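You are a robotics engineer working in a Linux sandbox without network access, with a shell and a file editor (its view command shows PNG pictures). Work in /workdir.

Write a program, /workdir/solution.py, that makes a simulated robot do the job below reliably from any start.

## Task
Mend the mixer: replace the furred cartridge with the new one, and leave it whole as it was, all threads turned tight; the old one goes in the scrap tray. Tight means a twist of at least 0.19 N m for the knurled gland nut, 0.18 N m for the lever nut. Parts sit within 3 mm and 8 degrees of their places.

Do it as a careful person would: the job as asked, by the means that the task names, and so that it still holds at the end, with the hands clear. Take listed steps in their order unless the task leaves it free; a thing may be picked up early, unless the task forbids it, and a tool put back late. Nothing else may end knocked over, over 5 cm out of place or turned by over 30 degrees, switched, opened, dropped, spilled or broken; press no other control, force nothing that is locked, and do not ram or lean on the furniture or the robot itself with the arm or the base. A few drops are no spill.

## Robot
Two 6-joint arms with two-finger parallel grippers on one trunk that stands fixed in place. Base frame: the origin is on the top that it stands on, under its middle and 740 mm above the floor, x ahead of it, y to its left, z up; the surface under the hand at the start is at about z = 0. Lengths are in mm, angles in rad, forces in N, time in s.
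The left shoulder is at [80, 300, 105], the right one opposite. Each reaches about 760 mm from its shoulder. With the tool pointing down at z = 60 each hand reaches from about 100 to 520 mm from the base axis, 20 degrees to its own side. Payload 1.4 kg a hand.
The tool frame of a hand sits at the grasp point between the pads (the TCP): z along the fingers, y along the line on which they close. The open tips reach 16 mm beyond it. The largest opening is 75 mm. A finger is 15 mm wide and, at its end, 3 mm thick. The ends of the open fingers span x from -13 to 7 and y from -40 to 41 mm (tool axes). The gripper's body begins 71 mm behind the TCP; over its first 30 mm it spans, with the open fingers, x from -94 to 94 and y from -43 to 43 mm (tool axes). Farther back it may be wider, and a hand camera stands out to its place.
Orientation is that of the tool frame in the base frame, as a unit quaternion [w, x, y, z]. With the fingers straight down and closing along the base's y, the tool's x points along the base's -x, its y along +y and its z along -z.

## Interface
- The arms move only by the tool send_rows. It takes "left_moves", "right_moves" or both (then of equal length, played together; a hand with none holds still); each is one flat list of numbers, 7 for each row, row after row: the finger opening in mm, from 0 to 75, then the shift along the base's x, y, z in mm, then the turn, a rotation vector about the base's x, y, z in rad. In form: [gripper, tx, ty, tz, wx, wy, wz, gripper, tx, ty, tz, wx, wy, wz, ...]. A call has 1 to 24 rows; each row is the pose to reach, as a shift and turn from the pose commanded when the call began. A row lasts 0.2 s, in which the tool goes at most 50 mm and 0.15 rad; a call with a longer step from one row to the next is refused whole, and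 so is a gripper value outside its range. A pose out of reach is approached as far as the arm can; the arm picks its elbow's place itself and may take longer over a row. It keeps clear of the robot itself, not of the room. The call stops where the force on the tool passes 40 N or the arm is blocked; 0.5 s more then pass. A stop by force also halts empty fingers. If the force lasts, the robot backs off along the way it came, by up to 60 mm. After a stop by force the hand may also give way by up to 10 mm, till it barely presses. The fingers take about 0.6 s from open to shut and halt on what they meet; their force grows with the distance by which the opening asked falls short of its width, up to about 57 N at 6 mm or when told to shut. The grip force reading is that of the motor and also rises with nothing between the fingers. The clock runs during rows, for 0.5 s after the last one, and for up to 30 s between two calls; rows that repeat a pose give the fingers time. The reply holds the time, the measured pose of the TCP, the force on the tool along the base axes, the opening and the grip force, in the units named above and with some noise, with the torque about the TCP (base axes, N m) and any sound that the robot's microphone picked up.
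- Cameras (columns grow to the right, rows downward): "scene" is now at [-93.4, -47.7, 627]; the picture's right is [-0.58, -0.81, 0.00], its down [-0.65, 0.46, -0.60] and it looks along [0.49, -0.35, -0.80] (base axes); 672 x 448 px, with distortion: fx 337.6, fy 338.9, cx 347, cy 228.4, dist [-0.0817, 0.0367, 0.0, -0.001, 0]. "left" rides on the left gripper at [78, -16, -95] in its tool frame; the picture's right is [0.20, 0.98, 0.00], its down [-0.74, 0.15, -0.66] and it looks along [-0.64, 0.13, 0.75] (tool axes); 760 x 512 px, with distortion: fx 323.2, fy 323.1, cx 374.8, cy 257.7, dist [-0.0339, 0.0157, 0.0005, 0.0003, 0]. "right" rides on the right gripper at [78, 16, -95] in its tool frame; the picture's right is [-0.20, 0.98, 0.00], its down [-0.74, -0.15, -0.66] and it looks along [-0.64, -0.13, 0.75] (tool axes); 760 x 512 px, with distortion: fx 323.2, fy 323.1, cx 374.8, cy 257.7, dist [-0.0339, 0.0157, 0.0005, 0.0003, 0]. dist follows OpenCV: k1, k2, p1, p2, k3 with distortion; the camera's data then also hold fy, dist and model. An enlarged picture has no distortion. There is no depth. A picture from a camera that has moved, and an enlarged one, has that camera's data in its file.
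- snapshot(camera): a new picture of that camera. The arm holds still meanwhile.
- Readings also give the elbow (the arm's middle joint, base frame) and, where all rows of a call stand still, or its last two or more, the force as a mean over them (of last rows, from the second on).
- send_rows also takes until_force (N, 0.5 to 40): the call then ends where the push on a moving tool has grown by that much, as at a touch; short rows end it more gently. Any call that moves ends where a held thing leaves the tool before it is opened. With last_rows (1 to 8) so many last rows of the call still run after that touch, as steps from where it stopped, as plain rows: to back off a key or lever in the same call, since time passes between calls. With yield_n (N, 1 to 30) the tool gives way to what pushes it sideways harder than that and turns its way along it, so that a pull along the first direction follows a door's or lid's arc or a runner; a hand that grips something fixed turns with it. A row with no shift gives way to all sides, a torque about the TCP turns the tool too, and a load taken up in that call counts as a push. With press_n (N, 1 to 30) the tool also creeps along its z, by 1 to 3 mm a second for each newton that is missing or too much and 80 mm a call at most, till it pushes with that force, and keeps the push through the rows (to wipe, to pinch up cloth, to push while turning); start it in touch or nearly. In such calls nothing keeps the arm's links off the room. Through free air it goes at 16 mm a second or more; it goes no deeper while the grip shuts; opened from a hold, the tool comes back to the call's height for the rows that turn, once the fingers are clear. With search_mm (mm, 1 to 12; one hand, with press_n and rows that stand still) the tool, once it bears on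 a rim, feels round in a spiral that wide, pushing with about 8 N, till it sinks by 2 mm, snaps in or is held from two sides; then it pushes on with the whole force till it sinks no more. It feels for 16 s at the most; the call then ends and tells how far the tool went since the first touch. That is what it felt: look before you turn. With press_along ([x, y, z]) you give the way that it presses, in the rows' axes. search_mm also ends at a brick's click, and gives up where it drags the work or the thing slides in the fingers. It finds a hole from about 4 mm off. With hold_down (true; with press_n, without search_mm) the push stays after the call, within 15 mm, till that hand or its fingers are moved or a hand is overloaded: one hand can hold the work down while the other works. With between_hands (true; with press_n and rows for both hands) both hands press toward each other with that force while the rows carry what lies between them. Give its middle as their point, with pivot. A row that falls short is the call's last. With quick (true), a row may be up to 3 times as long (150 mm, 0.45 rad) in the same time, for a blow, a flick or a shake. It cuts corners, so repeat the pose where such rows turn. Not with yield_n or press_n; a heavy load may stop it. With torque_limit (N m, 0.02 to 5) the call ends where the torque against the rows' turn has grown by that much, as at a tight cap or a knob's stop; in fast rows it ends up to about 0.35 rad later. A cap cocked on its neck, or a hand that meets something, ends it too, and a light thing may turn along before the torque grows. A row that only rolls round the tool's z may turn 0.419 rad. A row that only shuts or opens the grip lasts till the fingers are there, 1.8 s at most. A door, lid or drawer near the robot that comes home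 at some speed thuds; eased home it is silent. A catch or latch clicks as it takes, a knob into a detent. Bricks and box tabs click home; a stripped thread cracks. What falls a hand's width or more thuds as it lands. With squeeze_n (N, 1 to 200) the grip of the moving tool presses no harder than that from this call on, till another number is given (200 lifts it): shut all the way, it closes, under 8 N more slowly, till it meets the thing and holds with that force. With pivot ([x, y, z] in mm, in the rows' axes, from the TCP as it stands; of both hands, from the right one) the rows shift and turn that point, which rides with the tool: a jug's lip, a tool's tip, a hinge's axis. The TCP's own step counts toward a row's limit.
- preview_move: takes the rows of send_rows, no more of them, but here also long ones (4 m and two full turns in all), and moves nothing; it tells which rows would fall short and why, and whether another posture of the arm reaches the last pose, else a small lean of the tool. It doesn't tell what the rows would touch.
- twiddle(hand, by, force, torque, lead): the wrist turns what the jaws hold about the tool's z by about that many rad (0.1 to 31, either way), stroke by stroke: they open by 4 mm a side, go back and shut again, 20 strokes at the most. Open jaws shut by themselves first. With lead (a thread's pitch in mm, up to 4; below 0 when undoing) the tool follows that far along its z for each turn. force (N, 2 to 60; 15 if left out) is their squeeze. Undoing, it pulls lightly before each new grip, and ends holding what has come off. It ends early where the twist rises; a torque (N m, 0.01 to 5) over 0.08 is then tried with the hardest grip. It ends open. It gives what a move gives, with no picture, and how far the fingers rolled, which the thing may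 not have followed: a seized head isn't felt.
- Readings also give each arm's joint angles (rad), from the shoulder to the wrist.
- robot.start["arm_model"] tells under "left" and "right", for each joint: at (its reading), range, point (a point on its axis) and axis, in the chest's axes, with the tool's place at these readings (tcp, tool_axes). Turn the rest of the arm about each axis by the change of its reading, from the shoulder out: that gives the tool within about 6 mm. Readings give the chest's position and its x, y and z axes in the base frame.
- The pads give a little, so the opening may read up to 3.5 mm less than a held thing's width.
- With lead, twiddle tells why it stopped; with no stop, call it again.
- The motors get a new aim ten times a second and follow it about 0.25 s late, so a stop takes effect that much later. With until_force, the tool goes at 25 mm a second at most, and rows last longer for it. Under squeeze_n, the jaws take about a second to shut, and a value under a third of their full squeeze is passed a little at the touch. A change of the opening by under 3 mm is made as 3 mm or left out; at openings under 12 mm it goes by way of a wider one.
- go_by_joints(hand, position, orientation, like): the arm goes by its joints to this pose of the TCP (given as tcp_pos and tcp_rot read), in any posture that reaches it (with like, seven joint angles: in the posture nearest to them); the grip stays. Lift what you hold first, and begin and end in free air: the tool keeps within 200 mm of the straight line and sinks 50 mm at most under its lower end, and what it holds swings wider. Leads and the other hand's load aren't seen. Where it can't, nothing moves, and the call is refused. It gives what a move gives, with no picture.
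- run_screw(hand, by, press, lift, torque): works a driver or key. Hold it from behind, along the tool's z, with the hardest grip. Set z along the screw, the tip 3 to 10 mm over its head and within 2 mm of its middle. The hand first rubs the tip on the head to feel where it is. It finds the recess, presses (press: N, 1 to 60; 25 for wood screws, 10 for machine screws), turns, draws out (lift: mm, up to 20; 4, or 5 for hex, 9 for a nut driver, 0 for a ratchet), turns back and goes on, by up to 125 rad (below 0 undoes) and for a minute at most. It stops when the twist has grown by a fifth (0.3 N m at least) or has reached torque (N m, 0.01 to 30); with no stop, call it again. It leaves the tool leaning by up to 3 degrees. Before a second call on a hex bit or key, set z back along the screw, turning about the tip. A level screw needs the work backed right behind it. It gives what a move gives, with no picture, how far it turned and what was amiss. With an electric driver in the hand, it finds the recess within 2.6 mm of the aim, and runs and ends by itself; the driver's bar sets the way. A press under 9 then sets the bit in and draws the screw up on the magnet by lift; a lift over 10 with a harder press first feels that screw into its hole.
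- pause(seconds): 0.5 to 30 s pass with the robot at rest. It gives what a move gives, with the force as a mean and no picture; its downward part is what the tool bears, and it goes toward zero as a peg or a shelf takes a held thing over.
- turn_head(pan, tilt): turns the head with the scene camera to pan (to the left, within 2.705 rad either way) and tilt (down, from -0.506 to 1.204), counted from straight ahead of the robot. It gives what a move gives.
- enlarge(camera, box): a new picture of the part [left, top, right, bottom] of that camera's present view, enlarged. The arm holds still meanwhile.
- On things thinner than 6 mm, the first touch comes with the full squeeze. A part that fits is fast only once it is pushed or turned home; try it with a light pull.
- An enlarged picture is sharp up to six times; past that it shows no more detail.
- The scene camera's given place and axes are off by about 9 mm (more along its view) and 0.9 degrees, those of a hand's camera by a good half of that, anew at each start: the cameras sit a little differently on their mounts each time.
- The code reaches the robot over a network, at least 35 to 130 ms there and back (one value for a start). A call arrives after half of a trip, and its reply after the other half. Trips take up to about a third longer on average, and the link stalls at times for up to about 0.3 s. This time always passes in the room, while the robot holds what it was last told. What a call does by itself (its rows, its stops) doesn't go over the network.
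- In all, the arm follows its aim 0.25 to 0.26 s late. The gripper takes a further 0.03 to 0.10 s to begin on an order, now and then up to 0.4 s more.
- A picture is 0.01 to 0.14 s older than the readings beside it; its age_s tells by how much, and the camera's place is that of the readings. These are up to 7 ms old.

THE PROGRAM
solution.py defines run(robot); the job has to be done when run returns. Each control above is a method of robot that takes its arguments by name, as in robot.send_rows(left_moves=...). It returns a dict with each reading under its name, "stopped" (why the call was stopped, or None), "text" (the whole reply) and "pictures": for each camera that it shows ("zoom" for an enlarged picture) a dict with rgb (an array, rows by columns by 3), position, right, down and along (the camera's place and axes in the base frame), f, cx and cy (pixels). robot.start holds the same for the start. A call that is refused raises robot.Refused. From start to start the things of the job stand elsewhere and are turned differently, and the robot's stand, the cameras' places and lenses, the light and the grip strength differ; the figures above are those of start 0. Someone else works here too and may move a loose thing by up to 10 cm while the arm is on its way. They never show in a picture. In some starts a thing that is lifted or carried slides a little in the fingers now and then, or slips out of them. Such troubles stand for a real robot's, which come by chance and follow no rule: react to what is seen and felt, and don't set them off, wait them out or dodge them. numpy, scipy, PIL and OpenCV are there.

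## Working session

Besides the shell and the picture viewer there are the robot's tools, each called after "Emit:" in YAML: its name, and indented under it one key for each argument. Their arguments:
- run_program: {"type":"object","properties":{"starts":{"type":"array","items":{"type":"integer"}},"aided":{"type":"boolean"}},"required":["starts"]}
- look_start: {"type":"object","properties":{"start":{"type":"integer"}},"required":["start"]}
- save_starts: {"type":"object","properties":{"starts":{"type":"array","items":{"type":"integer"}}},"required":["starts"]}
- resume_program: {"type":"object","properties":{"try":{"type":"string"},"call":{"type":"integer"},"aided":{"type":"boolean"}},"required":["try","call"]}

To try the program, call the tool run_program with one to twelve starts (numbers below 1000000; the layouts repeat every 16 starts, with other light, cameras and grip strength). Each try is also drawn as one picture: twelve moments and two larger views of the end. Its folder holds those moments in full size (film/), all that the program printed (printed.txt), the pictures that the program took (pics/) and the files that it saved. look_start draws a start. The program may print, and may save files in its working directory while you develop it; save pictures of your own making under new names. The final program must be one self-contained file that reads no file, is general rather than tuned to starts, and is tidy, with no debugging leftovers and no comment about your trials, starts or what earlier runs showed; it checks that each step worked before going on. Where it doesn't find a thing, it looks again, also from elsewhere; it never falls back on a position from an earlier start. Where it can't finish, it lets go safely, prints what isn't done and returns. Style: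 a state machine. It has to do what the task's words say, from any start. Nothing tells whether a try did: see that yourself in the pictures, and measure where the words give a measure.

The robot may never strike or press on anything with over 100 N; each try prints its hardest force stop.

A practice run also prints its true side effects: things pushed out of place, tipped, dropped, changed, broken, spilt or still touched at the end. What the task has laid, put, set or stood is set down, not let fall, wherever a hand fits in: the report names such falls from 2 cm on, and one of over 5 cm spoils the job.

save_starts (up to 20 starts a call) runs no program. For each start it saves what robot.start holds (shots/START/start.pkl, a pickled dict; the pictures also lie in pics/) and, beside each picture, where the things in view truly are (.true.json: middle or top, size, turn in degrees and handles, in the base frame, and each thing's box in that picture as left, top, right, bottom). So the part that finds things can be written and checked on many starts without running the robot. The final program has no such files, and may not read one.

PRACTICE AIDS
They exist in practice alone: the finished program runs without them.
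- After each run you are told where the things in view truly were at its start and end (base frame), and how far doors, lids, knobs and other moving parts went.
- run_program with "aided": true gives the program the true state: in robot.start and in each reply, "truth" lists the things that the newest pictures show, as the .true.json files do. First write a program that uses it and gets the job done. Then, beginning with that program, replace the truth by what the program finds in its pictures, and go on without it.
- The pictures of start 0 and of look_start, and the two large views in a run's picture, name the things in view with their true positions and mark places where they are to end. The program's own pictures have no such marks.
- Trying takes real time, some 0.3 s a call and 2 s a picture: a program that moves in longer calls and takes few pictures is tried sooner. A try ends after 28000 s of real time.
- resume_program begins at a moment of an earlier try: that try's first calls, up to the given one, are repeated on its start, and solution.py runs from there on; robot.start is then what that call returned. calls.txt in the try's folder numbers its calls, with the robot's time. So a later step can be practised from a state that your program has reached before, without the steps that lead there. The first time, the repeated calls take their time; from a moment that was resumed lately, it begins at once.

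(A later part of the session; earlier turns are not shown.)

Emit:
run_program:
  starts: [304,305,306,309,310,311,312,313,315,317,318,319]

```text
start 304: the program ran to its end; ended at 1153 s after 795 calls; force stops 0; side effects: none; picture: runs/036_start304/film.png
truly, at the start (base frame, mm): new cartridge middle [136.0, -95.0, 45.0], turned -165.0 degrees; chrome sleeve middle [250.0, -80.0, 69.0], turned -90.0 degrees; mixer lever middle [222.0, -80.0, 108.0], turned -90.0 degrees; lever nut middle [250.0, -80.0, 124.0], turned -90.0 degrees; scrap tray top [318.0, -307.0, 4.0], turned 112.0 degrees; scrap tray middle [318.0, -307.0, 13.0], turned 112.0 degrees; leaflet middle [544.0, -32.0, 133.0], turned -84.0 degrees
truly, at the end (base frame, mm): chrome sleeve middle [251.0, -80.0, 69.0], turned -90.0 degrees; mixer lever middle [221.0, -79.0, 108.0], turned -94.0 degrees; lever nut middle [250.0, -80.0, 124.0], turned -159.0 degrees; furred cartridge middle [319.0, -310.0, 49.0], turned -142.0 degrees; scrap tray top [318.0, -307.0, 4.0], turned 112.0 degrees; scrap tray middle [318.0, -307.0, 13.0], turned 112.0 degrees; leaflet middle [544.0, -32.0, 133.0], turned -84.0 degrees
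The mixer is mended.

start 305: the program ran to its end; ended at 1384 s after 903 calls; force stops 0; side effects: none; picture: runs/036_start305/film.png
truly, at the start (base frame, mm): new cartridge middle [270.0, -25.0, 45.0], turned 147.0 degrees; chrome sleeve middle [350.0, 120.0, 69.0], turned -90.0 degrees; mixer lever middle [322.0, 120.0, 108.0], turned -90.0 degrees; lever nut middle [350.0, 120.0, 124.0], turned -90.0 degrees; scrap tray top [330.0, -190.0, 4.0], turned -90.0 degrees; scrap tray middle [330.0, -190.0, 13.0], turned -90.0 degrees; leaflet middle [647.0, 132.0, 133.0], turned -84.0 degrees; body wash bottle middle [135.0, -460.0, 52.0], turned -81.0 degrees
truly, at the end (base frame, mm): chrome sleeve middle [351.0, 120.0, 69.0], turned -89.0 degrees; mixer lever middle [322.0, 121.0, 108.0], turned -94.0 degrees; lever nut middle [350.0, 120.0, 124.0], turned -157.0 degrees; furred cartridge middle [352.0, -176.0, 49.0], turned -140.0 degrees; scrap tray top [330.0, -194.0, 4.0], turned -91.0 degrees; scrap tray middle [330.0, -194.0, 13.0], turned -91.0 degrees; leaflet middle [647.0, 132.0, 133.0], turned -84.0 degrees
fit: stopped in row 8 (left hand): the held thing left the tool; the commanded pose is now the measured one
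start_thread: stopped in row 19 (left hand): the held thing left the tool; the commanded pose is now the measured one
The mixer is mended.

start 306: the program ran to its end; ended at 1298 s after 887 calls; force stops 0; side effects: none; picture: runs/036_start306/film.png
truly, at the start (base frame, mm): new cartridge middle [475.0, -62.0, 45.0], turned -152.0 degrees; chrome sleeve middle [198.0, 85.0, 69.0], turned -45.0 degrees; mixer lever middle [178.0, 65.0, 108.0], turned -45.0 degrees; lever nut middle [198.0, 85.0, 124.0], turned -45.0 degrees; scrap tray top [403.0, -148.0, 4.0], turned -45.0 degrees; scrap tray middle [403.0, -148.0, 13.0], turned -45.0 degrees; leaflet middle [324.0, 337.0, 133.0], turned -53.0 degrees; body wash bottle middle [456.0, -477.0, 52.0], turned -36.0 degrees
truly, at the end (base frame, mm): chrome sleeve middle [199.0, 85.0, 69.0], turned -45.0 degrees; mixer lever middle [177.0, 66.0, 108.0], turned -48.0 degrees; lever nut middle [198.0, 85.0, 124.0], turned -103.0 degrees; furred cartridge middle [400.0, -154.0, 49.0], turned -92.0 degrees; scrap tray top [403.0, -148.0, 4.0], turned -45.0 degrees; scrap tray middle [403.0, -148.0, 13.0], turned -45.0 degrees; leaflet middle [322.0, 332.0, 133.0], turned -55.0 degrees; body wash bottle middle [456.0, -477.0, 52.0], turned -36.0 degrees
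fetch: the new cartridge is not where it was
The mixer is mended.

start 309: the program ran to its end; ended at 1252 s after 864 calls; force stops 0; side effects: none; picture: runs/036_start309/film.png
truly, at the start (base frame, mm): new cartridge middle [311.0, 151.0, 45.0], turned 117.0 degrees; chrome sleeve middle [198.0, 85.0, 69.0], turned -45.0 degrees; mixer lever middle [178.0, 65.0, 108.0], turned -45.0 degrees; lever nut middle [198.0, 85.0, 124.0], turned -45.0 degrees; scrap tray top [373.0, -47.0, 4.0], turned -21.0 degrees; leaflet middle [317.0, 373.0, 133.0], turned -40.0 degrees; body wash bottle middle [456.0, -477.0, 52.0], turned -36.0 degrees; scrap tray middle [373.0, -47.0, 13.0], turned -21.0 degrees
truly, at the end (base frame, mm): new cartridge middle [198.0, 84.0, 78.0], turned 132.0 degrees; chrome sleeve middle [198.0, 85.0, 69.0], turned -44.0 degrees; mixer lever middle [177.0, 66.0, 108.0], turned -49.0 degrees; lever nut middle [198.0, 85.0, 124.0], turned -98.0 degrees; furred cartridge middle [371.0, -53.0, 49.0], turned -78.0 degrees; scrap tray top [373.0, -47.0, 4.0], turned -21.0 degrees; scrap tray middle [373.0, -47.0, 13.0], turned -21.0 degrees; leaflet middle [317.0, 373.0, 133.0], turned -40.0 degrees; body wash bottle middle [456.0, -477.0, 52.0], turned -36.0 degrees
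fetch: the new cartridge is not where it was
The mixer is mended.

start 310: the program ran to its end; ended at 1143 s after 812 calls; force stops 0; side effects: none; picture: runs/036_start310/film.png
truly, at the start (base frame, mm): new cartridge middle [236.0, 4.0, 45.0], turned 140.0 degrees; chrome sleeve middle [350.0, 120.0, 69.0], turned -90.0 degrees; mixer lever middle [322.0, 120.0, 108.0], turned -90.0 degrees; lever nut middle [350.0, 120.0, 124.0], turned -90.0 degrees; scrap tray top [330.0, -190.0, 4.0], turned -90.0 degrees; scrap tray middle [330.0, -190.0, 13.0], turned -90.0 degrees; body wash bottle middle [135.0, -460.0, 52.0], turned -81.0 degrees; leaflet middle [606.0, 35.0, 133.0], turned -78.0 degrees
truly, at the end (base frame, mm): chrome sleeve middle [350.0, 120.0, 69.0], turned -90.0 degrees; mixer lever middle [321.0, 122.0, 108.0], turned -94.0 degrees; lever nut middle [350.0, 120.0, 124.0], turned -152.0 degrees; furred cartridge middle [357.0, -181.0, 49.0], turned -127.0 degrees; scrap tray top [330.0, -190.0, 4.0], turned -90.0 degrees; scrap tray middle [330.0, -190.0, 13.0], turned -90.0 degrees; body wash bottle middle [135.0, -460.0, 52.0], turned -81.0 degrees; leaflet middle [606.0, 35.0, 133.0], turned -78.0 degrees
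The mixer is mended.

start 311: the program ran to its end; ended at 1191 s after 848 calls; force stops 0; side effects: none; picture: runs/036_start311/film.png
truly, at the start (base frame, mm): new cartridge middle [347.0, -49.0, 45.0], turned 117.0 degrees; chrome sleeve middle [350.0, 120.0, 69.0], turned -90.0 degrees; mixer lever middle [322.0, 120.0, 108.0], turned -90.0 degrees; lever nut middle [350.0, 120.0, 124.0], turned -90.0 degrees; scrap tray top [330.0, -190.0, 4.0], turned -90.0 degrees; scrap tray middle [330.0, -190.0, 13.0], turned -90.0 degrees; body wash bottle middle [135.0, -460.0, 52.0], turned -81.0 degrees; leaflet middle [606.0, -11.0, 133.0], turned -100.0 degrees
truly, at the end (base frame, mm): chrome sleeve middle [351.0, 120.0, 69.0], turned -90.0 degrees; mixer lever middle [322.0, 121.0, 108.0], turned -94.0 degrees; lever nut middle [350.0, 120.0, 124.0], turned -155.0 degrees; furred cartridge middle [326.0, -185.0, 49.0], turned -130.0 degrees; scrap tray top [330.0, -190.0, 4.0], turned -90.0 degrees; scrap tray middle [330.0, -190.0, 13.0], turned -90.0 degrees
lift_clear: stopped in row 6 (left hand): the held thing left the tool; the commanded pose is now the measured one
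The mixer is mended.

start 312: the program ran to its end; ended at 1291 s after 885 calls; force stops 0; side effects: none; picture: runs/036_start312/film.png
truly, at the start (base frame, mm): new cartridge middle [115.0, 2.0, 45.0], turned 21.0 degrees; chrome sleeve middle [198.0, 85.0, 69.0], turned -45.0 degrees; mixer lever middle [178.0, 65.0, 108.0], turned -45.0 degrees; lever nut middle [198.0, 85.0, 124.0], turned -45.0 degrees; scrap tray top [403.0, -148.0, 4.0], turned -45.0 degrees; leaflet middle [339.0, 332.0, 133.0], turned -33.0 degrees; scrap tray middle [403.0, -148.0, 13.0], turned -45.0 degrees; body wash bottle middle [456.0, -477.0, 52.0], turned -36.0 degrees
truly, at the end (base frame, mm): chrome sleeve middle [198.0, 85.0, 69.0], turned -45.0 degrees; mixer lever middle [177.0, 66.0, 108.0], turned -49.0 degrees; lever nut middle [198.0, 85.0, 124.0], turned -119.0 degrees; furred cartridge middle [401.0, -154.0, 49.0], turned -91.0 degrees; scrap tray top [403.0, -148.0, 4.0], turned -45.0 degrees; scrap tray middle [403.0, -148.0, 13.0], turned -45.0 degrees; leaflet middle [339.0, 332.0, 133.0], turned -33.0 degrees; body wash bottle middle [456.0, -477.0, 52.0], turned -36.0 degrees
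fetch: the chrome sleeve is not where it was
The mixer is mended.

start 313: the program ran to its end; ended at 1213 s after 822 calls; force stops 0; side effects: none; picture: runs/036_start313/film.png
truly, at the start (base frame, mm): new cartridge middle [189.0, -193.0, 45.0], turned -153.0 degrees; chrome sleeve middle [300.0, -130.0, 69.0], turned -90.0 degrees; mixer lever middle [272.0, -130.0, 108.0], turned -90.0 degrees; lever nut middle [300.0, -130.0, 124.0], turned -90.0 degrees; scrap tray top [412.0, -309.0, 4.0], turned 103.0 degrees; scrap tray middle [412.0, -309.0, 13.0], turned 103.0 degrees; leaflet middle [607.0, -98.0, 133.0], turned -87.0 degrees
truly, at the end (base frame, mm): chrome sleeve middle [300.0, -130.0, 69.0], turned -90.0 degrees; mixer lever middle [271.0, -129.0, 108.0], turned -94.0 degrees; lever nut middle [300.0, -130.0, 124.0], turned -177.0 degrees; furred cartridge middle [411.0, -313.0, 49.0], turned -126.0 degrees; scrap tray top [412.0, -309.0, 4.0], turned 103.0 degrees; scrap tray middle [412.0, -309.0, 13.0], turned 103.0 degrees; leaflet middle [607.0, -98.0, 133.0], turned -87.0 degrees
fetch: the new cartridge is not where it was
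The mixer is mended.

start 315: the program ran to its end; ended at 1276 s after 931 calls; force stops 0; side effects: none; picture: runs/036_start315/film.png
truly, at the start (base frame, mm): new cartridge middle [344.0, 11.0, 45.0], turned 168.0 degrees; chrome sleeve middle [198.0, 85.0, 69.0], turned -45.0 degrees; mixer lever middle [178.0, 65.0, 108.0], turned -45.0 degrees; lever nut middle [198.0, 85.0, 124.0], turned -45.0 degrees; scrap tray top [403.0, -148.0, 4.0], turned -45.0 degrees; leaflet middle [391.0, 330.0, 133.0], turned -46.0 degrees; scrap tray middle [403.0, -148.0, 13.0], turned -45.0 degrees; body wash bottle middle [456.0, -477.0, 52.0], turned -36.0 degrees
truly, at the end (base frame, mm): new cartridge middle [198.0, 85.0, 78.0], turned 132.0 degrees; chrome sleeve middle [199.0, 85.0, 69.0], turned -45.0 degrees; mixer lever middle [177.0, 66.0, 108.0], turned -49.0 degrees; lever nut middle [198.0, 85.0, 124.0], turned -165.0 degrees; furred cartridge middle [401.0, -156.0, 49.0], turned -92.0 degrees; scrap tray top [403.0, -148.0, 4.0], turned -45.0 degrees; scrap tray middle [403.0, -148.0, 13.0], turned -45.0 degrees; leaflet middle [391.0, 330.0, 133.0], turned -46.0 degrees; body wash bottle middle [456.0, -477.0, 52.0], turned -36.0 degrees
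tighten: stopped in row 3 (right hand): the held thing left the tool; the commanded pose is now the measured one
The mixer is mended.

start 317: the program ran to its end; ended at 1252 s after 832 calls; force stops 0; side effects: none; picture: runs/036_start317/film.png
truly, at the start (base frame, mm): new cartridge middle [334.0, -344.0, 45.0], turned -130.0 degrees; chrome sleeve middle [300.0, -180.0, 69.0], turned -90.0 degrees; mixer lever middle [272.0, -180.0, 108.0], turned -90.0 degrees; lever nut middle [300.0, -180.0, 124.0], turned -90.0 degrees; leaflet middle [547.0, -270.0, 133.0], turned -103.0 degrees; scrap tray middle [280.0, -490.0, 13.0], turned -90.0 degrees
truly, at the end (base frame, mm): chrome sleeve middle [300.0, -180.0, 69.0], turned -86.0 degrees; mixer lever middle [271.0, -178.0, 108.0], turned -94.0 degrees; lever nut middle [300.0, -180.0, 124.0], turned -172.0 degrees; furred cartridge middle [284.0, -492.0, 49.0], turned -155.0 degrees; scrap tray top [280.0, -490.0, 4.0], turned -90.0 degrees; scrap tray middle [280.0, -490.0, 13.0], turned -90.0 degrees; leaflet middle [547.0, -270.0, 133.0], turned -103.0 degrees
fetch: the chrome sleeve is not where it was
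start_thread: stopped in row 14 (right hand): the held thing left the tool; the commanded pose is now the measured one
The mixer is mended.

start 318: the program ran to its end; ended at 1412 s after 1000 calls; force stops 0; side effects: none; picture: runs/036_start318/film.png
truly, at the start (base frame, mm): new cartridge middle [266.0, 145.0, 45.0], turned -172.0 degrees; chrome sleeve middle [198.0, 85.0, 69.0], turned -45.0 degrees; mixer lever middle [178.0, 65.0, 108.0], turned -45.0 degrees; lever nut middle [198.0, 85.0, 124.0], turned -45.0 degrees; scrap tray top [347.0, -21.0, 4.0], turned -41.0 degrees; leaflet middle [356.0, 329.0, 133.0], turned -47.0 degrees; body wash bottle middle [456.0, -477.0, 52.0], turned -36.0 degrees; scrap tray middle [347.0, -21.0, 13.0], turned -41.0 degrees
truly, at the end (base frame, mm): chrome sleeve middle [198.0, 84.0, 69.0], turned -45.0 degrees; mixer lever middle [177.0, 66.0, 108.0], turned -48.0 degrees; lever nut middle [198.0, 85.0, 124.0], turned -111.0 degrees; furred cartridge middle [349.0, -52.0, 49.0], turned -75.0 degrees; scrap tray top [347.0, -21.0, 4.0], turned -41.0 degrees; scrap tray middle [347.0, -21.0, 13.0], turned -41.0 degrees; leaflet middle [356.0, 329.0, 133.0], turned -47.0 degrees; body wash bottle middle [456.0, -477.0, 52.0], turned -36.0 degrees
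fit: the lever nut does not go on
The mixer is mended.

start 319: the program ran to its end; ended at 1164 s after 796 calls; force stops 0; side effects: none; picture: runs/036_start319/film.png
truly, at the start (base frame, mm): new cartridge middle [354.0, -93.0, 45.0], turned -167.0 degrees; chrome sleeve middle [250.0, -130.0, 69.0], turned -90.0 degrees; mixer lever middle [222.0, -130.0, 108.0], turned -90.0 degrees; lever nut middle [250.0, -130.0, 124.0], turned -90.0 degrees; scrap tray top [252.0, -315.0, 4.0], turned -161.0 degrees; scrap tray middle [252.0, -315.0, 13.0], turned -161.0 degrees; leaflet middle [564.0, -130.0, 133.0], turned -90.0 degrees
truly, at the end (base frame, mm): chrome sleeve middle [250.0, -130.0, 69.0], turned -90.0 degrees; mixer lever middle [221.0, -129.0, 108.0], turned -94.0 degrees; lever nut middle [250.0, -130.0, 124.0], turned -177.0 degrees; furred cartridge middle [259.0, -322.0, 49.0], turned -151.0 degrees; scrap tray top [252.0, -315.0, 4.0], turned -161.0 degrees; scrap tray middle [252.0, -315.0, 13.0], turned -161.0 degrees; leaflet middle [564.0, -130.0, 133.0], turned -90.0 degrees
The mixer is mended.
```

```bash
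cd /workdir && cmp solution.py runs/036_start304/solution.py && echo same && python3 - <<'EOF'
import cv2,glob,numpy as np
ims=[]
for d in sorted(glob.glob('runs/036_start*')):
    im=cv2.imread(d+'/film.png'); c=im[600:1000,20:620].copy()
    cv2.putText(c,d[-3:],(8,30),0,1,(0,255,255),2); ims.append(c)
cv2.imwrite('/tmp/m.png',np.vstack([np.hstack(ims[i:i+3]) for i in range(0,12,3)]))
ims=[]
for d in sorted(glob.glob('runs/036_start*')):
    f=sorted(glob.glob(d+'/pics/*_zoom.png'),key=lambda s:int(s.split('/')[-1].split('_')[0]))[-1]
    c=cv2.resize(cv2.imread(f),(570,384)); cv2.putText(c,d[-3:],(8,30),0,1,(0,255,255),2); ims.append(c)
cv2.imwrite('/tmp/m2.png',np.vstack([np.hstack(ims[i:i+3]) for i in range(0,12,3)]))
EOF
```

```text
same
```

View /tmp/m.png

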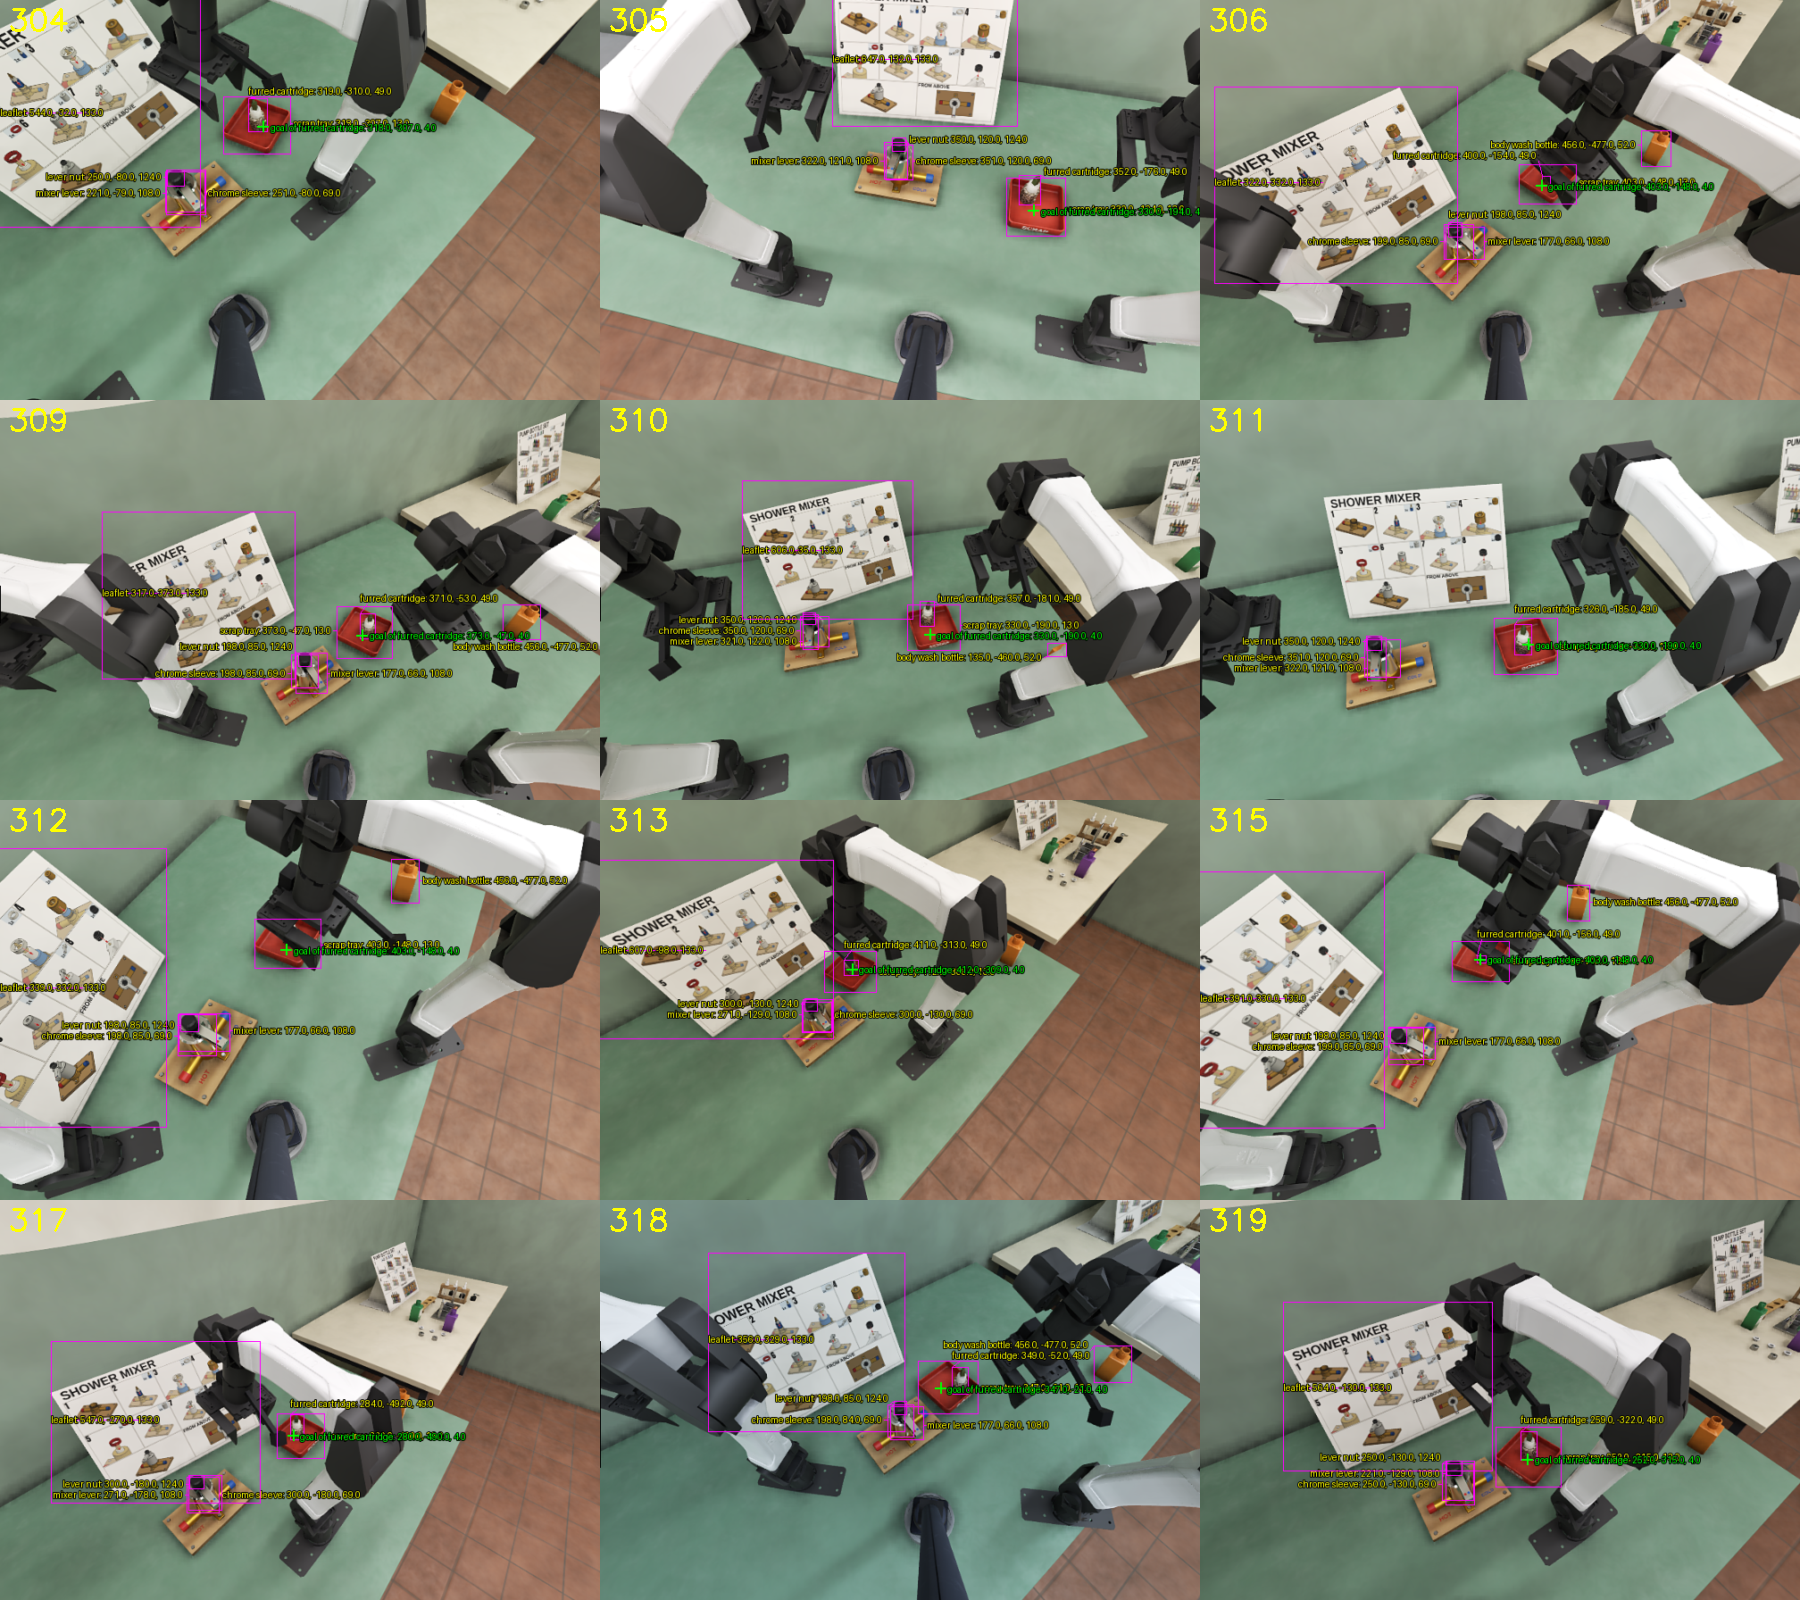

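View /tmp/m2.png

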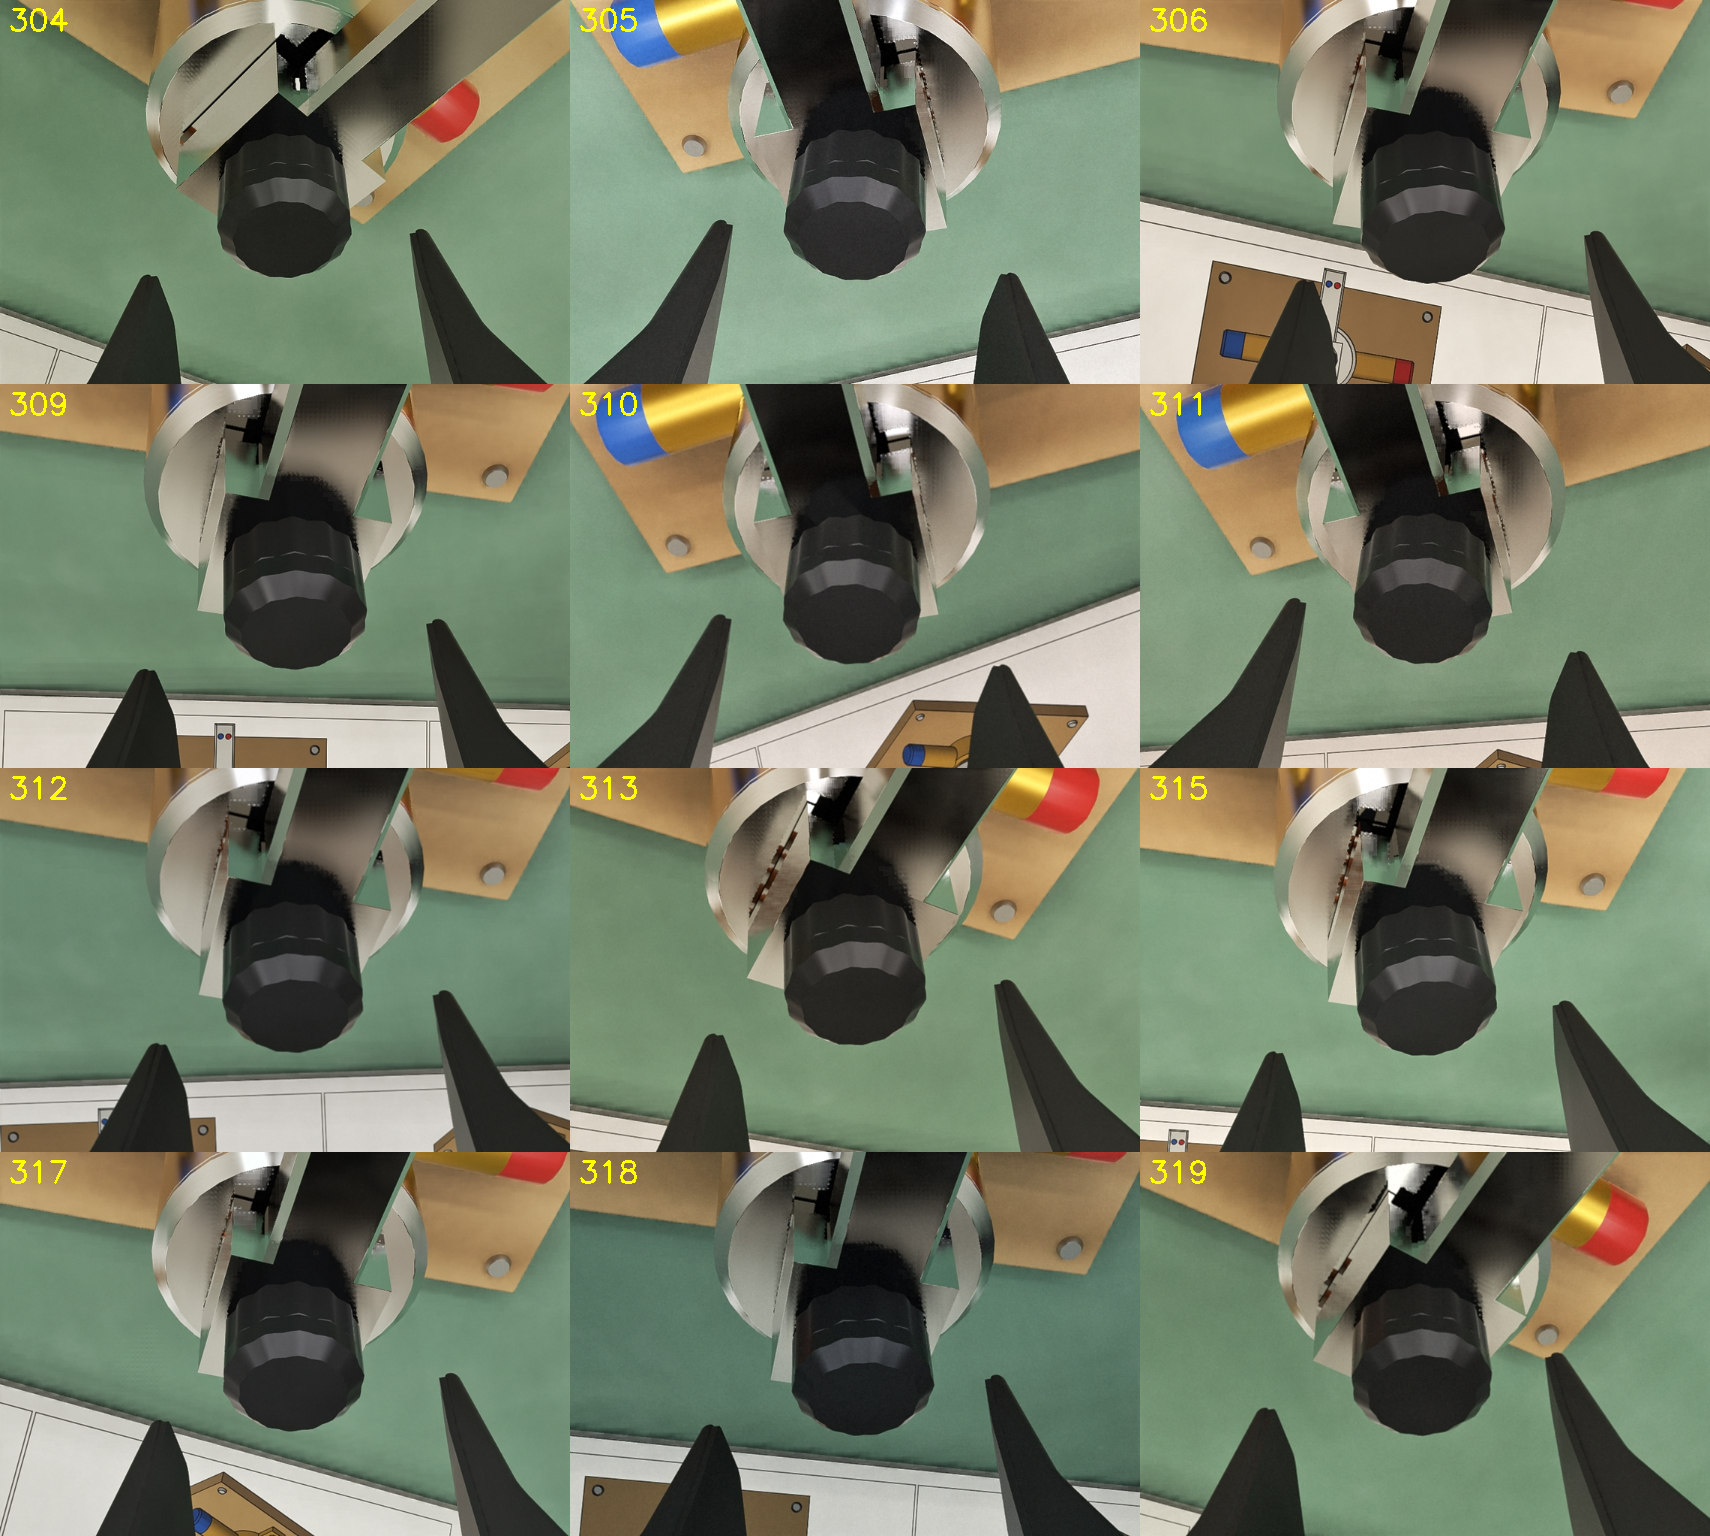

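```bash
cd /workdir && cp solution.py dev/solution_run036.py && for s in 305 311 315 317 318; do echo "== $s total $(wc -l < runs/036_start$s/calls.txt)"; grep go_by runs/036_start$s/calls.txt; done; tail -n 130 runs/036_start315/calls.txt | awk '{printf "%s:%s:%s ", $1,$2,substr($4,1,4)}'; echo; for s in 161 163 165 168; do grep -A0 "^[0-9. :-]*\[" runs/032_start$s/trace.txt | grep "^[0-9]" | tail -n 2 | cut -c1-330; echo; done
```

```text
== 305 total 903
309 500.5 s go_by_joints
495 807.0 s go_by_joints
== 311 total 848
280 445.3 s go_by_joints
== 315 total 931
446 640.4 s go_by_joints
== 317 total 832
672 1015.3 s go_by_joints
== 318 total 1000
802:1104.4:send 803:1105.9:send 804:1107.5:send 805:1109.0:send 806:1109.8:send 807:1110.7:send 808:1113.5:send 809:1113.5:snap 810:1114.7:send 811:1116.2:send 812:1118.0:send 813:1119.5:send 814:1121.2:send 815:1122.8:send 816:1124.4:send 817:1125.9:send 818:1127.5:send 819:1129.0:send 820:1129.8:send 821:1130.8:send 822:1133.5:send 823:1133.6:snap 824:1134.8:send 825:1135.9:send 826:1137.4:send 827:1138.9:send 828:1140.5:send 829:1142.0:send 830:1143.6:send 831:1145.1:send 832:1146.7:send 833:1148.2:send 834:1149.8:send 835:1150.6:send 836:1151.5:send 837:1154.2:send 838:1154.3:snap 839:1155.5:send 840:1156.6:send 841:1158.1:send 842:1159.7:send 843:1161.2:send 844:1162.8:send 845:1164.3:send 846:1165.8:send 847:1167.4:send 848:1169.0:send 849:1169.7:send 850:1170.7:send 851:1173.2:send 852:1173.3:snap 853:1174.5:send 854:1175.4:send 855:1177.0:send 856:1178.5:send 857:1180.1:send 858:1181.6:send 859:1183.2:send 860:1184.7:send 861:1186.3:send 862:1187.8:send 863:1188.6:send 864:1189.5:send 865:1192.3:send 866:1192.3:snap 867:1193.5:send 868:1194.7:send 869:1195.8:send 870:1196.8:send 871:1198.3:send 872:1199.9:send 873:1201.2:send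 874:1202.6:send 875:1204.2:send 876:1205.5:send 877:1206.9:send 878:1208.4:send 879:1209.8:send 880:1211.1:send 881:1212.5:send 882:1213.8:send 883:1214.6:send 884:1215.5:send 885:1218.3:send 886:1218.3:snap 887:1219.5:send 888:1221.0:send 889:1222.6:send 890:1224.1:send 891:1225.5:send 892:1226.8:send 893:1228.2:send 894:1229.5:send 895:1230.9:send 896:1232.2:send 897:1233.6:send 898:1234.9:send 899:1236.3:send 900:1237.7:send 901:1239.0:send 902:1240.5:send 903:1241.9:send 904:1243.1:send 905:1244.4:send 906:1245.9:send 907:1247.3:send 908:1248.7:send 909:1250.0:send 910:1250.8:send 911:1251.7:send 912:1254.5:send 913:1254.7:snap 914:1255.9:send 915:1256.8:send 916:1258.2:send 917:1259.5:send 918:1260.7:send 919:1261.8:send 920:1263.2:send 921:1264.5:send 922:1265.7:send 923:1266.8:send 924:1268.2:send 925:1269.0:send 926:1269.9:send 927:1271.6:send 928:1273.2:send 929:1273.2:snap 930:1273.3:enla 931:1276.3:send 
16.56:0.09:0.3 16.78:0.06:0.0 17.03:0.02:0.0 17.27:0.09:-0.1 17.50:0.08:-0.1 17.73:0.12:0.2 17.93:0.16:-0.7 18.09:0.14:0.3 18.27:0.15:-0.6 18.44:0.13:-0.5 18.63:0.17:-0.3 18.79:0.14:-0.5 18.96:0.18:-0.5 19.10:0.15:-0.7 19.27:0.17:-0.6 19.42:0.16:-0.8 19.58:0.20:-0.9   [788] grip 46 -> 45.5 [347.9 117.4 123.9] F [ 0.7 -0.6 -0.2] 
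19.71:0.21:-0.6 19.83:0.19:-0.8 19.96:0.18:-0.8 20.11:0.19:-0.9 20.24:0.26:-0.6 20.31:0.20:-0.8 20.43:0.24:-0.7 20.52:0.27:-0.9 20.59:0.22:-1.5 20.69:0.21:-0.7 20.80:0.23:-0.8 20.90:0.23:-0.6 20.99:0.25:-0.6 21.07:0.27:-1.3 21.13:0.32:-0.4 21.15:0.26:-1.1 21.22:0.30:-0.4 21.26:0.31:-0.6 21.28:0.27:-1.4 21.34:0.24:-1.0 21.43:0.29

17.69:0.08:1.0 17.93:0.10:0.8 18.15:0.07:0.9 18.39:0.12:1.0 18.59:0.17:0.9 18.75:0.15:1.0 18.92:0.22:0.2 19.04:0.20:1.1 19.17:0.20:0.2 19.30:0.16:0.6 19.47:0.19:0.2 19.61:0.21:0.4 19.73:0.17:0.0 19.88:0.21:0.2 19.99:0.23:0.2 20.10:0.24:0.0 20.19:0.28:-0.0 20.25:0.26:-0.1 20.33:0.26:-0.2 20.41:0.25:-0.0 20.49:0.28:-0.2 20.56:0.28
21.11:0.32:-0.1 21.13:0.22:0.0 21.24:0.26:0.1 21.31:0.23:-0.2 21.37:0.77:0.0   [771] grip 46 -> 45.5 [ 299.68 -128.68  124.1 ] F [-1.1 -0.6  0.1] T [ 0.01 -0.03  0.09]

18.18:0.14:2.9 18.36:0.12:2.7 18.55:0.16:2.8 18.71:0.12:2.6 18.90:0.17:2.8 19.05:0.16:2.7 19.21:0.17:2.4 19.35:0.12:2.2 19.54:0.14:2.1 19.71:0.20:2.2 19.83:0.17:1.8 19.98:0.17:2.0 20.13:0.23:2.1 20.22:0.18:1.6 20.36:0.22:1.9   [837] grip 46 -> 45.7 [196.32  83.07 126.84] F [1.6 0.7 0.8] T [0.   0.01 0.04]
20.47:0.24:4.0 20.56:0.22:3.8 20.66:0.26:4.2 20.73:0.24:4.0 20.82:0.29:4.3 20.87:0.28:3.9 20.92:0.25:4.1 21.00:0.25:4.2 21.07:0.17:4.5 21.21:0.28:4.5 21.26:0.30:3.9 21.30:0.32:4.4 21.33:0.33:4.4 21.36:0.27:4.6 21.41:0.28:4.4 21.46:0.23:4.4 21.55:0.28:4.3 21.58:0.54:3.3   [863] grip 46 -> 45.4 [196.86  81.6  129.  ] F [-0.6 -4.5 

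17.87:0.07:1.6 18.08:0.12:1.4 18.24:0.14:1.8 18.39:0.16:1.8 18.53:0.17:1.6 18.66:0.12:1.5 18.83:0.15:1.0 18.97:0.15:1.2 19.11:0.15:1.2 19.26:0.11:1.0 19.43:0.18:1.1 19.55:0.22:0.8 19.63:0.16:0.7 19.77:0.22:0.8 19.86:0.19:0.9   [825] grip 46 -> 45.6 [208.5   89.18 125.67] F [-0.1  0.8  0.2] T [-0.03  0.02  0.01]
19.97:0.21:-0.2 20.06:0.24:-0.2 20.13:0.17:-0.3 20.25:0.10:-0.2 20.42:0.18:-0.2 20.53:0.25:-0.2 20.59:0.26:-0.4 20.64:0.21:-0.4 20.72:0.27:-0.2 20.76:0.27:-0.5 20.80:0.24:0.1 20.87:0.24:-0.5 20.93:0.22:0.5 21.00:0.22:-0.9 21.08:0.22:0.0 21.16:0.25:-0.5 21.21:0.30:0.0 21.24:0.27:0.3 21.28:0.27:-0.4 21.32:0.28:-0.0 21.35:0.29:-0.8
```

```bash
cd /workdir && cmp solution.py dev/solution_run036.py && echo same && wc -l solution.py && python3 dev/lint.py solution.py; ls; ls dev; cat dev/build.sh; cat dev/exp_open.py; cat dev/w.py
```

```text
same
2310 solution.py
unused local step jacobian
unused local a lambda
unused local b lambda
unused local ys block
unused local zs block
unused local up wires
unused local eye wires
unused local eye wires
unused local up wires
unused local up face
unused local local distance
unused local gap outline
unused local share scan
unused local reply read
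unused local start send
unused local along follow
unused local foot __init__
unused local but standing
unused local arm gaps
unused local opening gaps
unused local grip gaps
unused local skin gaps
unused local across lifts
unused local place shortest_way
unused local spread standing
unused local reach lying
unused local spread lying
unused local yaws candidates
unused local rests candidates
unused local part near
unused local point near
unused local radius near
unused local middle tray_places
unused local index choose_hand
unused local pose clearance
unused local lean choose_grasp
unused local yaw is_free
unused local tool clues
unused local view clues
unused local tiles clues
unused local pitch swing
stored never read set()
read never stored ['FRICTION', 'LAG_ROWS', 'PLAY', 'PULSE_NOISE', 'Refused', 'STIFFNESS', 'cycle', 'default_rng', 'edges', 'get', 'heappop', 'heappush', 'integers', 'inv', 'islice', 'join', 'namedtuple', 'normal', 'pinv', 'pop', 'product', 'svd']
dev
pics
runs
shots
solution.py
src
start0
L.py
S.py
am0.py
an1.py
an2.py
an3.py
an4.py
an5.py
an6.py
ba0.py
ba004.pkl
build.sh
cam.py
cm.py
e1.py
e10.py
e11.py
e12.py
e13.py
e14.py
e2.py
e3.py
e4.py
e5.py
e6.py
e7.py
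e8.py
e9.py
edge.py
exp_drop.py
exp_open.py
exp_prev.py
fing0.py
fing1.py
fr.py
fr2.py
fr3.py
g_job_v3.py
harness.py
kin.py
kin0.py
lg.py
lib0.py
lib1.py
lint.py
mock.py
mock2.py
mont.py
mv.py
old_c_arm.py
ov.py
plot.py
solution_run033.py
solution_run036.py
src_v1
src_v2
src_v3
src_v4
src_v4b
src_v5
src_v6
src_v7
st.py
t1.py
t10.py
t11.py
t12.py
t13.py
t14.py
t15.py
t16.py
t17.py
t18.py
t2.py
t20.py
t3.py
t4.py
t5.py
t6.py
t7.py
t8.py
t9.py
tq.py
tr.sh
w.py
x0.py
#!/bin/sh
# usage: [STATE=file BASE=n] build.sh files...
cd /workdir; cat src/[a-y]_*.py dev/harness.py > dev/S.py; cat dev/S.py "$@" > solution.py
if [ -n "$STATE" ]; then echo "STATE='$(base64 -w0 $STATE)'" >> solution.py; else echo "STATE=None" >> solution.py; fi
echo "BASE=${BASE:-0}" >> solution.py


def _stop(j): j.look_at_scene(); return None
Job.take_hold=_stop


def wrapm(cls,name,after=None,before=None):
    old=getattr(cls,name)
    def new(s,*a,**k):
        if before: before(s,*a,**k)
        r=old(s,*a,**k)
        if after: after(s,r,*a,**k)
        return r
    new.__name__=name; setattr(cls,name,new)
LAST={}
def _look(a,v,*x,**k):
    LAST['view']=v; LAST['n']=REC[0].n; save_view('v%04d'%REC[0].n,v)
wrapm(Arm,'look',_look)
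wrapm(Job,'look_at_scene',lambda j,v,*a,**k: save_view('s%04d'%REC[0].n,v))
def _sight(th,r,view,pose,spread,reaches,others=()): LAST['sight']=(th,r,view,others); LAST.setdefault('all',[]).append((th,r,view,others,pose))
wrapm(Thing,'sight',_sight)
def shot(tag,th,r,view,others):
    cv2.imwrite('o%04d_%s.jpg'%(LAST['n'],tag),overlay(view,th,r.pose,others,'%d %s %s e%.2f'%(LAST['n'],tag,th.name,r.edges)))
TN={'lever':'mixer lever','red ring':'scald stop ring','gland nut':'knurled gland nut','white ring':'pressure ring'}
def tru(j,part,pose):
    t=REC[0].truth.get(TN.get(part.name,part.name)); m=REC[0].truth.get('_board')
    if not t or m is None: return ''
    c=j.mixer.pose(m.inverse()(t['centre'])); mine=pose(part.corners.min(0)/2+part.corners.max(0)/2)
    return 'TRUE d%s yaw %.1f tilt %s'%(mine-c,deg(wrap(pose.yaw-(np.radians(t['yaw']+90)-m.yaw+j.mixer.pose.yaw),part.period or 1e-6)),t['tilt'])
_standing=standing
def standing(view,th,pose,others,*a,**k):
    r=_standing(view,th,pose,others,*a,**k); LAST['sight']=(th,r,view,others); LAST.setdefault('all',[]).append((th,r,view,others,pose)); return r
_lying=lying
def lying(view,th,pose,others,*a,**k):
    r=_lying(view,th,pose,others,*a,**k); LAST['sight']=(th,r,view,others); return r
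_F=Job.find
def find(j,part,*a,**k):
    ok=False
    try: _F(j,part,*a,**k); ok=True
    finally:
        th,s,v,o=LAST['sight']; shot('find',th,s,v,o); P=part.pose if ok else s.pose
        print('  [%d] find'%REC[0].n,part.name,part.whole.postures.index(part),ok,s.pose.p,'yaw %.1f e%.2f'%(deg(P.yaw),s.edges),tru(j,part,P))
Job.find=find
def _exam(j,r,part,point,st):
    if r: shot('exam',r[0],Sighting(r[1],0),LAST['view'],())
    print('  [%d] examined'%REC[0].n,part.name,point,r and (part.postures.index(r[0]),r[1].p,'yaw %.0f'%deg(r[1].yaw),tru(j,*r)))
wrapm(Job,'examine',_exam)
def _hold0(j,*a,**k): LAST['grip']=j.grip; LAST['all']=[]
def _hold(j,r,*a,**k):
    th,r,v,o,_=max(LAST['all'],key=lambda x:x[1].edges); shot('hold',th,r,v,o); T=j.arm.pose(); ax=turn_z(heading(T)); P=T@j.grip; d=(P@Pose(UP*th.hold)).minus(T@LAST['grip']@Pose(UP*th.hold))
    print('  [%d] hold'%REC[0].n,th.name,'moved',np.r_[d[:3]@ax,d[3:]@ax]*D,'e%.2f w%.1f'%(r.edges,j.arm.width),tru(j,th,P))
wrapm(Job,'check_hold',_hold,_hold0)
def _seat0(j,*a): LAST['all']=[]
def _seat(j,r):
    d={th.name:(th,s,v,o) for th,s,v,o,_ in LAST['all']}
    for i,x in enumerate(d.values()): shot('seat%d'%i,*x)
wrapm(Job,'check_seat',_seat,_seat0)
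def _sb0(a,*x,**k): LAST['p']=a.pose()@Pose(PINCH)
wrapm(Arm,'see_board',lambda a,r,*x,**k: print('  [%d] board'%REC[0].n,r,(a.pose()@Pose(PINCH)).minus(LAST['p'])*D),_sb0)
wrapm(Arm,'see_point',lambda a,r,v,s,p: print('  [%d] point'%REC[0].n,s-p,'err',a.error[:6]*57.3,a.error[6:12]))
def _st0(a,*x,**k): LAST['n0']=REC[0].n
wrapm(Arm,'settle',lambda a,r,goal,*x,**k: print('  [%d] settle'%REC[0].n,REC[0].n-LAST['n0'],(a.pose()@Pose(PINCH)).minus(goal@Pose(PINCH))*D),_st0)
wrapm(Arm,'grip',lambda a,r,o,*x,**k: print('  [%d] grip %.0f -> %.1f'%(REC[0].n,o,a.width),a.pinch(),'F',a.force,'T',a.torque))
def pose_out(P): return None if P is None else (P.p,P.R)
SEEN=collections.Counter()
_TI=Trouble.__init__
def _ti(s,*a):
    _TI(s,*a); SEEN[str(a[0])[:40]]+=1
    if SEEN[str(a[0])[:40]]>3: raise RuntimeError('same trouble again')
    print('TRUTH',{k[:7]:(t['centre'],t['yaw'],t['tilt']) for k,t in REC[0].truth.items() if k[0]!='_'}); say('[%d] TROUBLE'%REC[0].n,str(a[0])[:90],[f.name for f in traceback.extract_stack() if f.name not in('new','run','<module>','_ti','_run_module_as_main','_run_code')][-4:])
Trouble.__init__=_ti
MOST_TROUBLES=6
def run(robot):
    r=Rec(robot); j=Job(r); t=r.truth.get('chrome sleeve')
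    if t: r.truth['_board']=Pose(t['centre'][:2]+[0],turn_z(np.radians(t['yaw']+90)))
    for name in STATES:
        def before(j,*a,name=name,**k):
            LAST['all']=[]
            print('[%d] %.0fs == %s'%(r.n,r.clock,name),j.held and j.held.name or '',[p.name[:3] for p in j.stack][-1:]); flush()
        wrapm(Job,name,None,before)
    j.chores=[getattr(j,c.__name__) for c in j.chores]
    try: j.run()
    except Exception as e:
        say('[%d] %.0fs EXC'%(r.n,r.clock),repr(e),[f.name for f in traceback.extract_tb(e.__traceback__) if f.name!='new'][2:],traceback.extract_tb(e.__traceback__)[-1].lineno); print(traceback.format_exc())
        try: j.arm.look(); j.look_at_scene()
        except Exception: pass
    finally: r.save()
    say('end',TRACE[-1].strip()[:200])
STATES='make_way calibrate survey take_hold undo pull_off park scrap fetch fit tighten finish recover hunt right give_up check_tray'.split()
```

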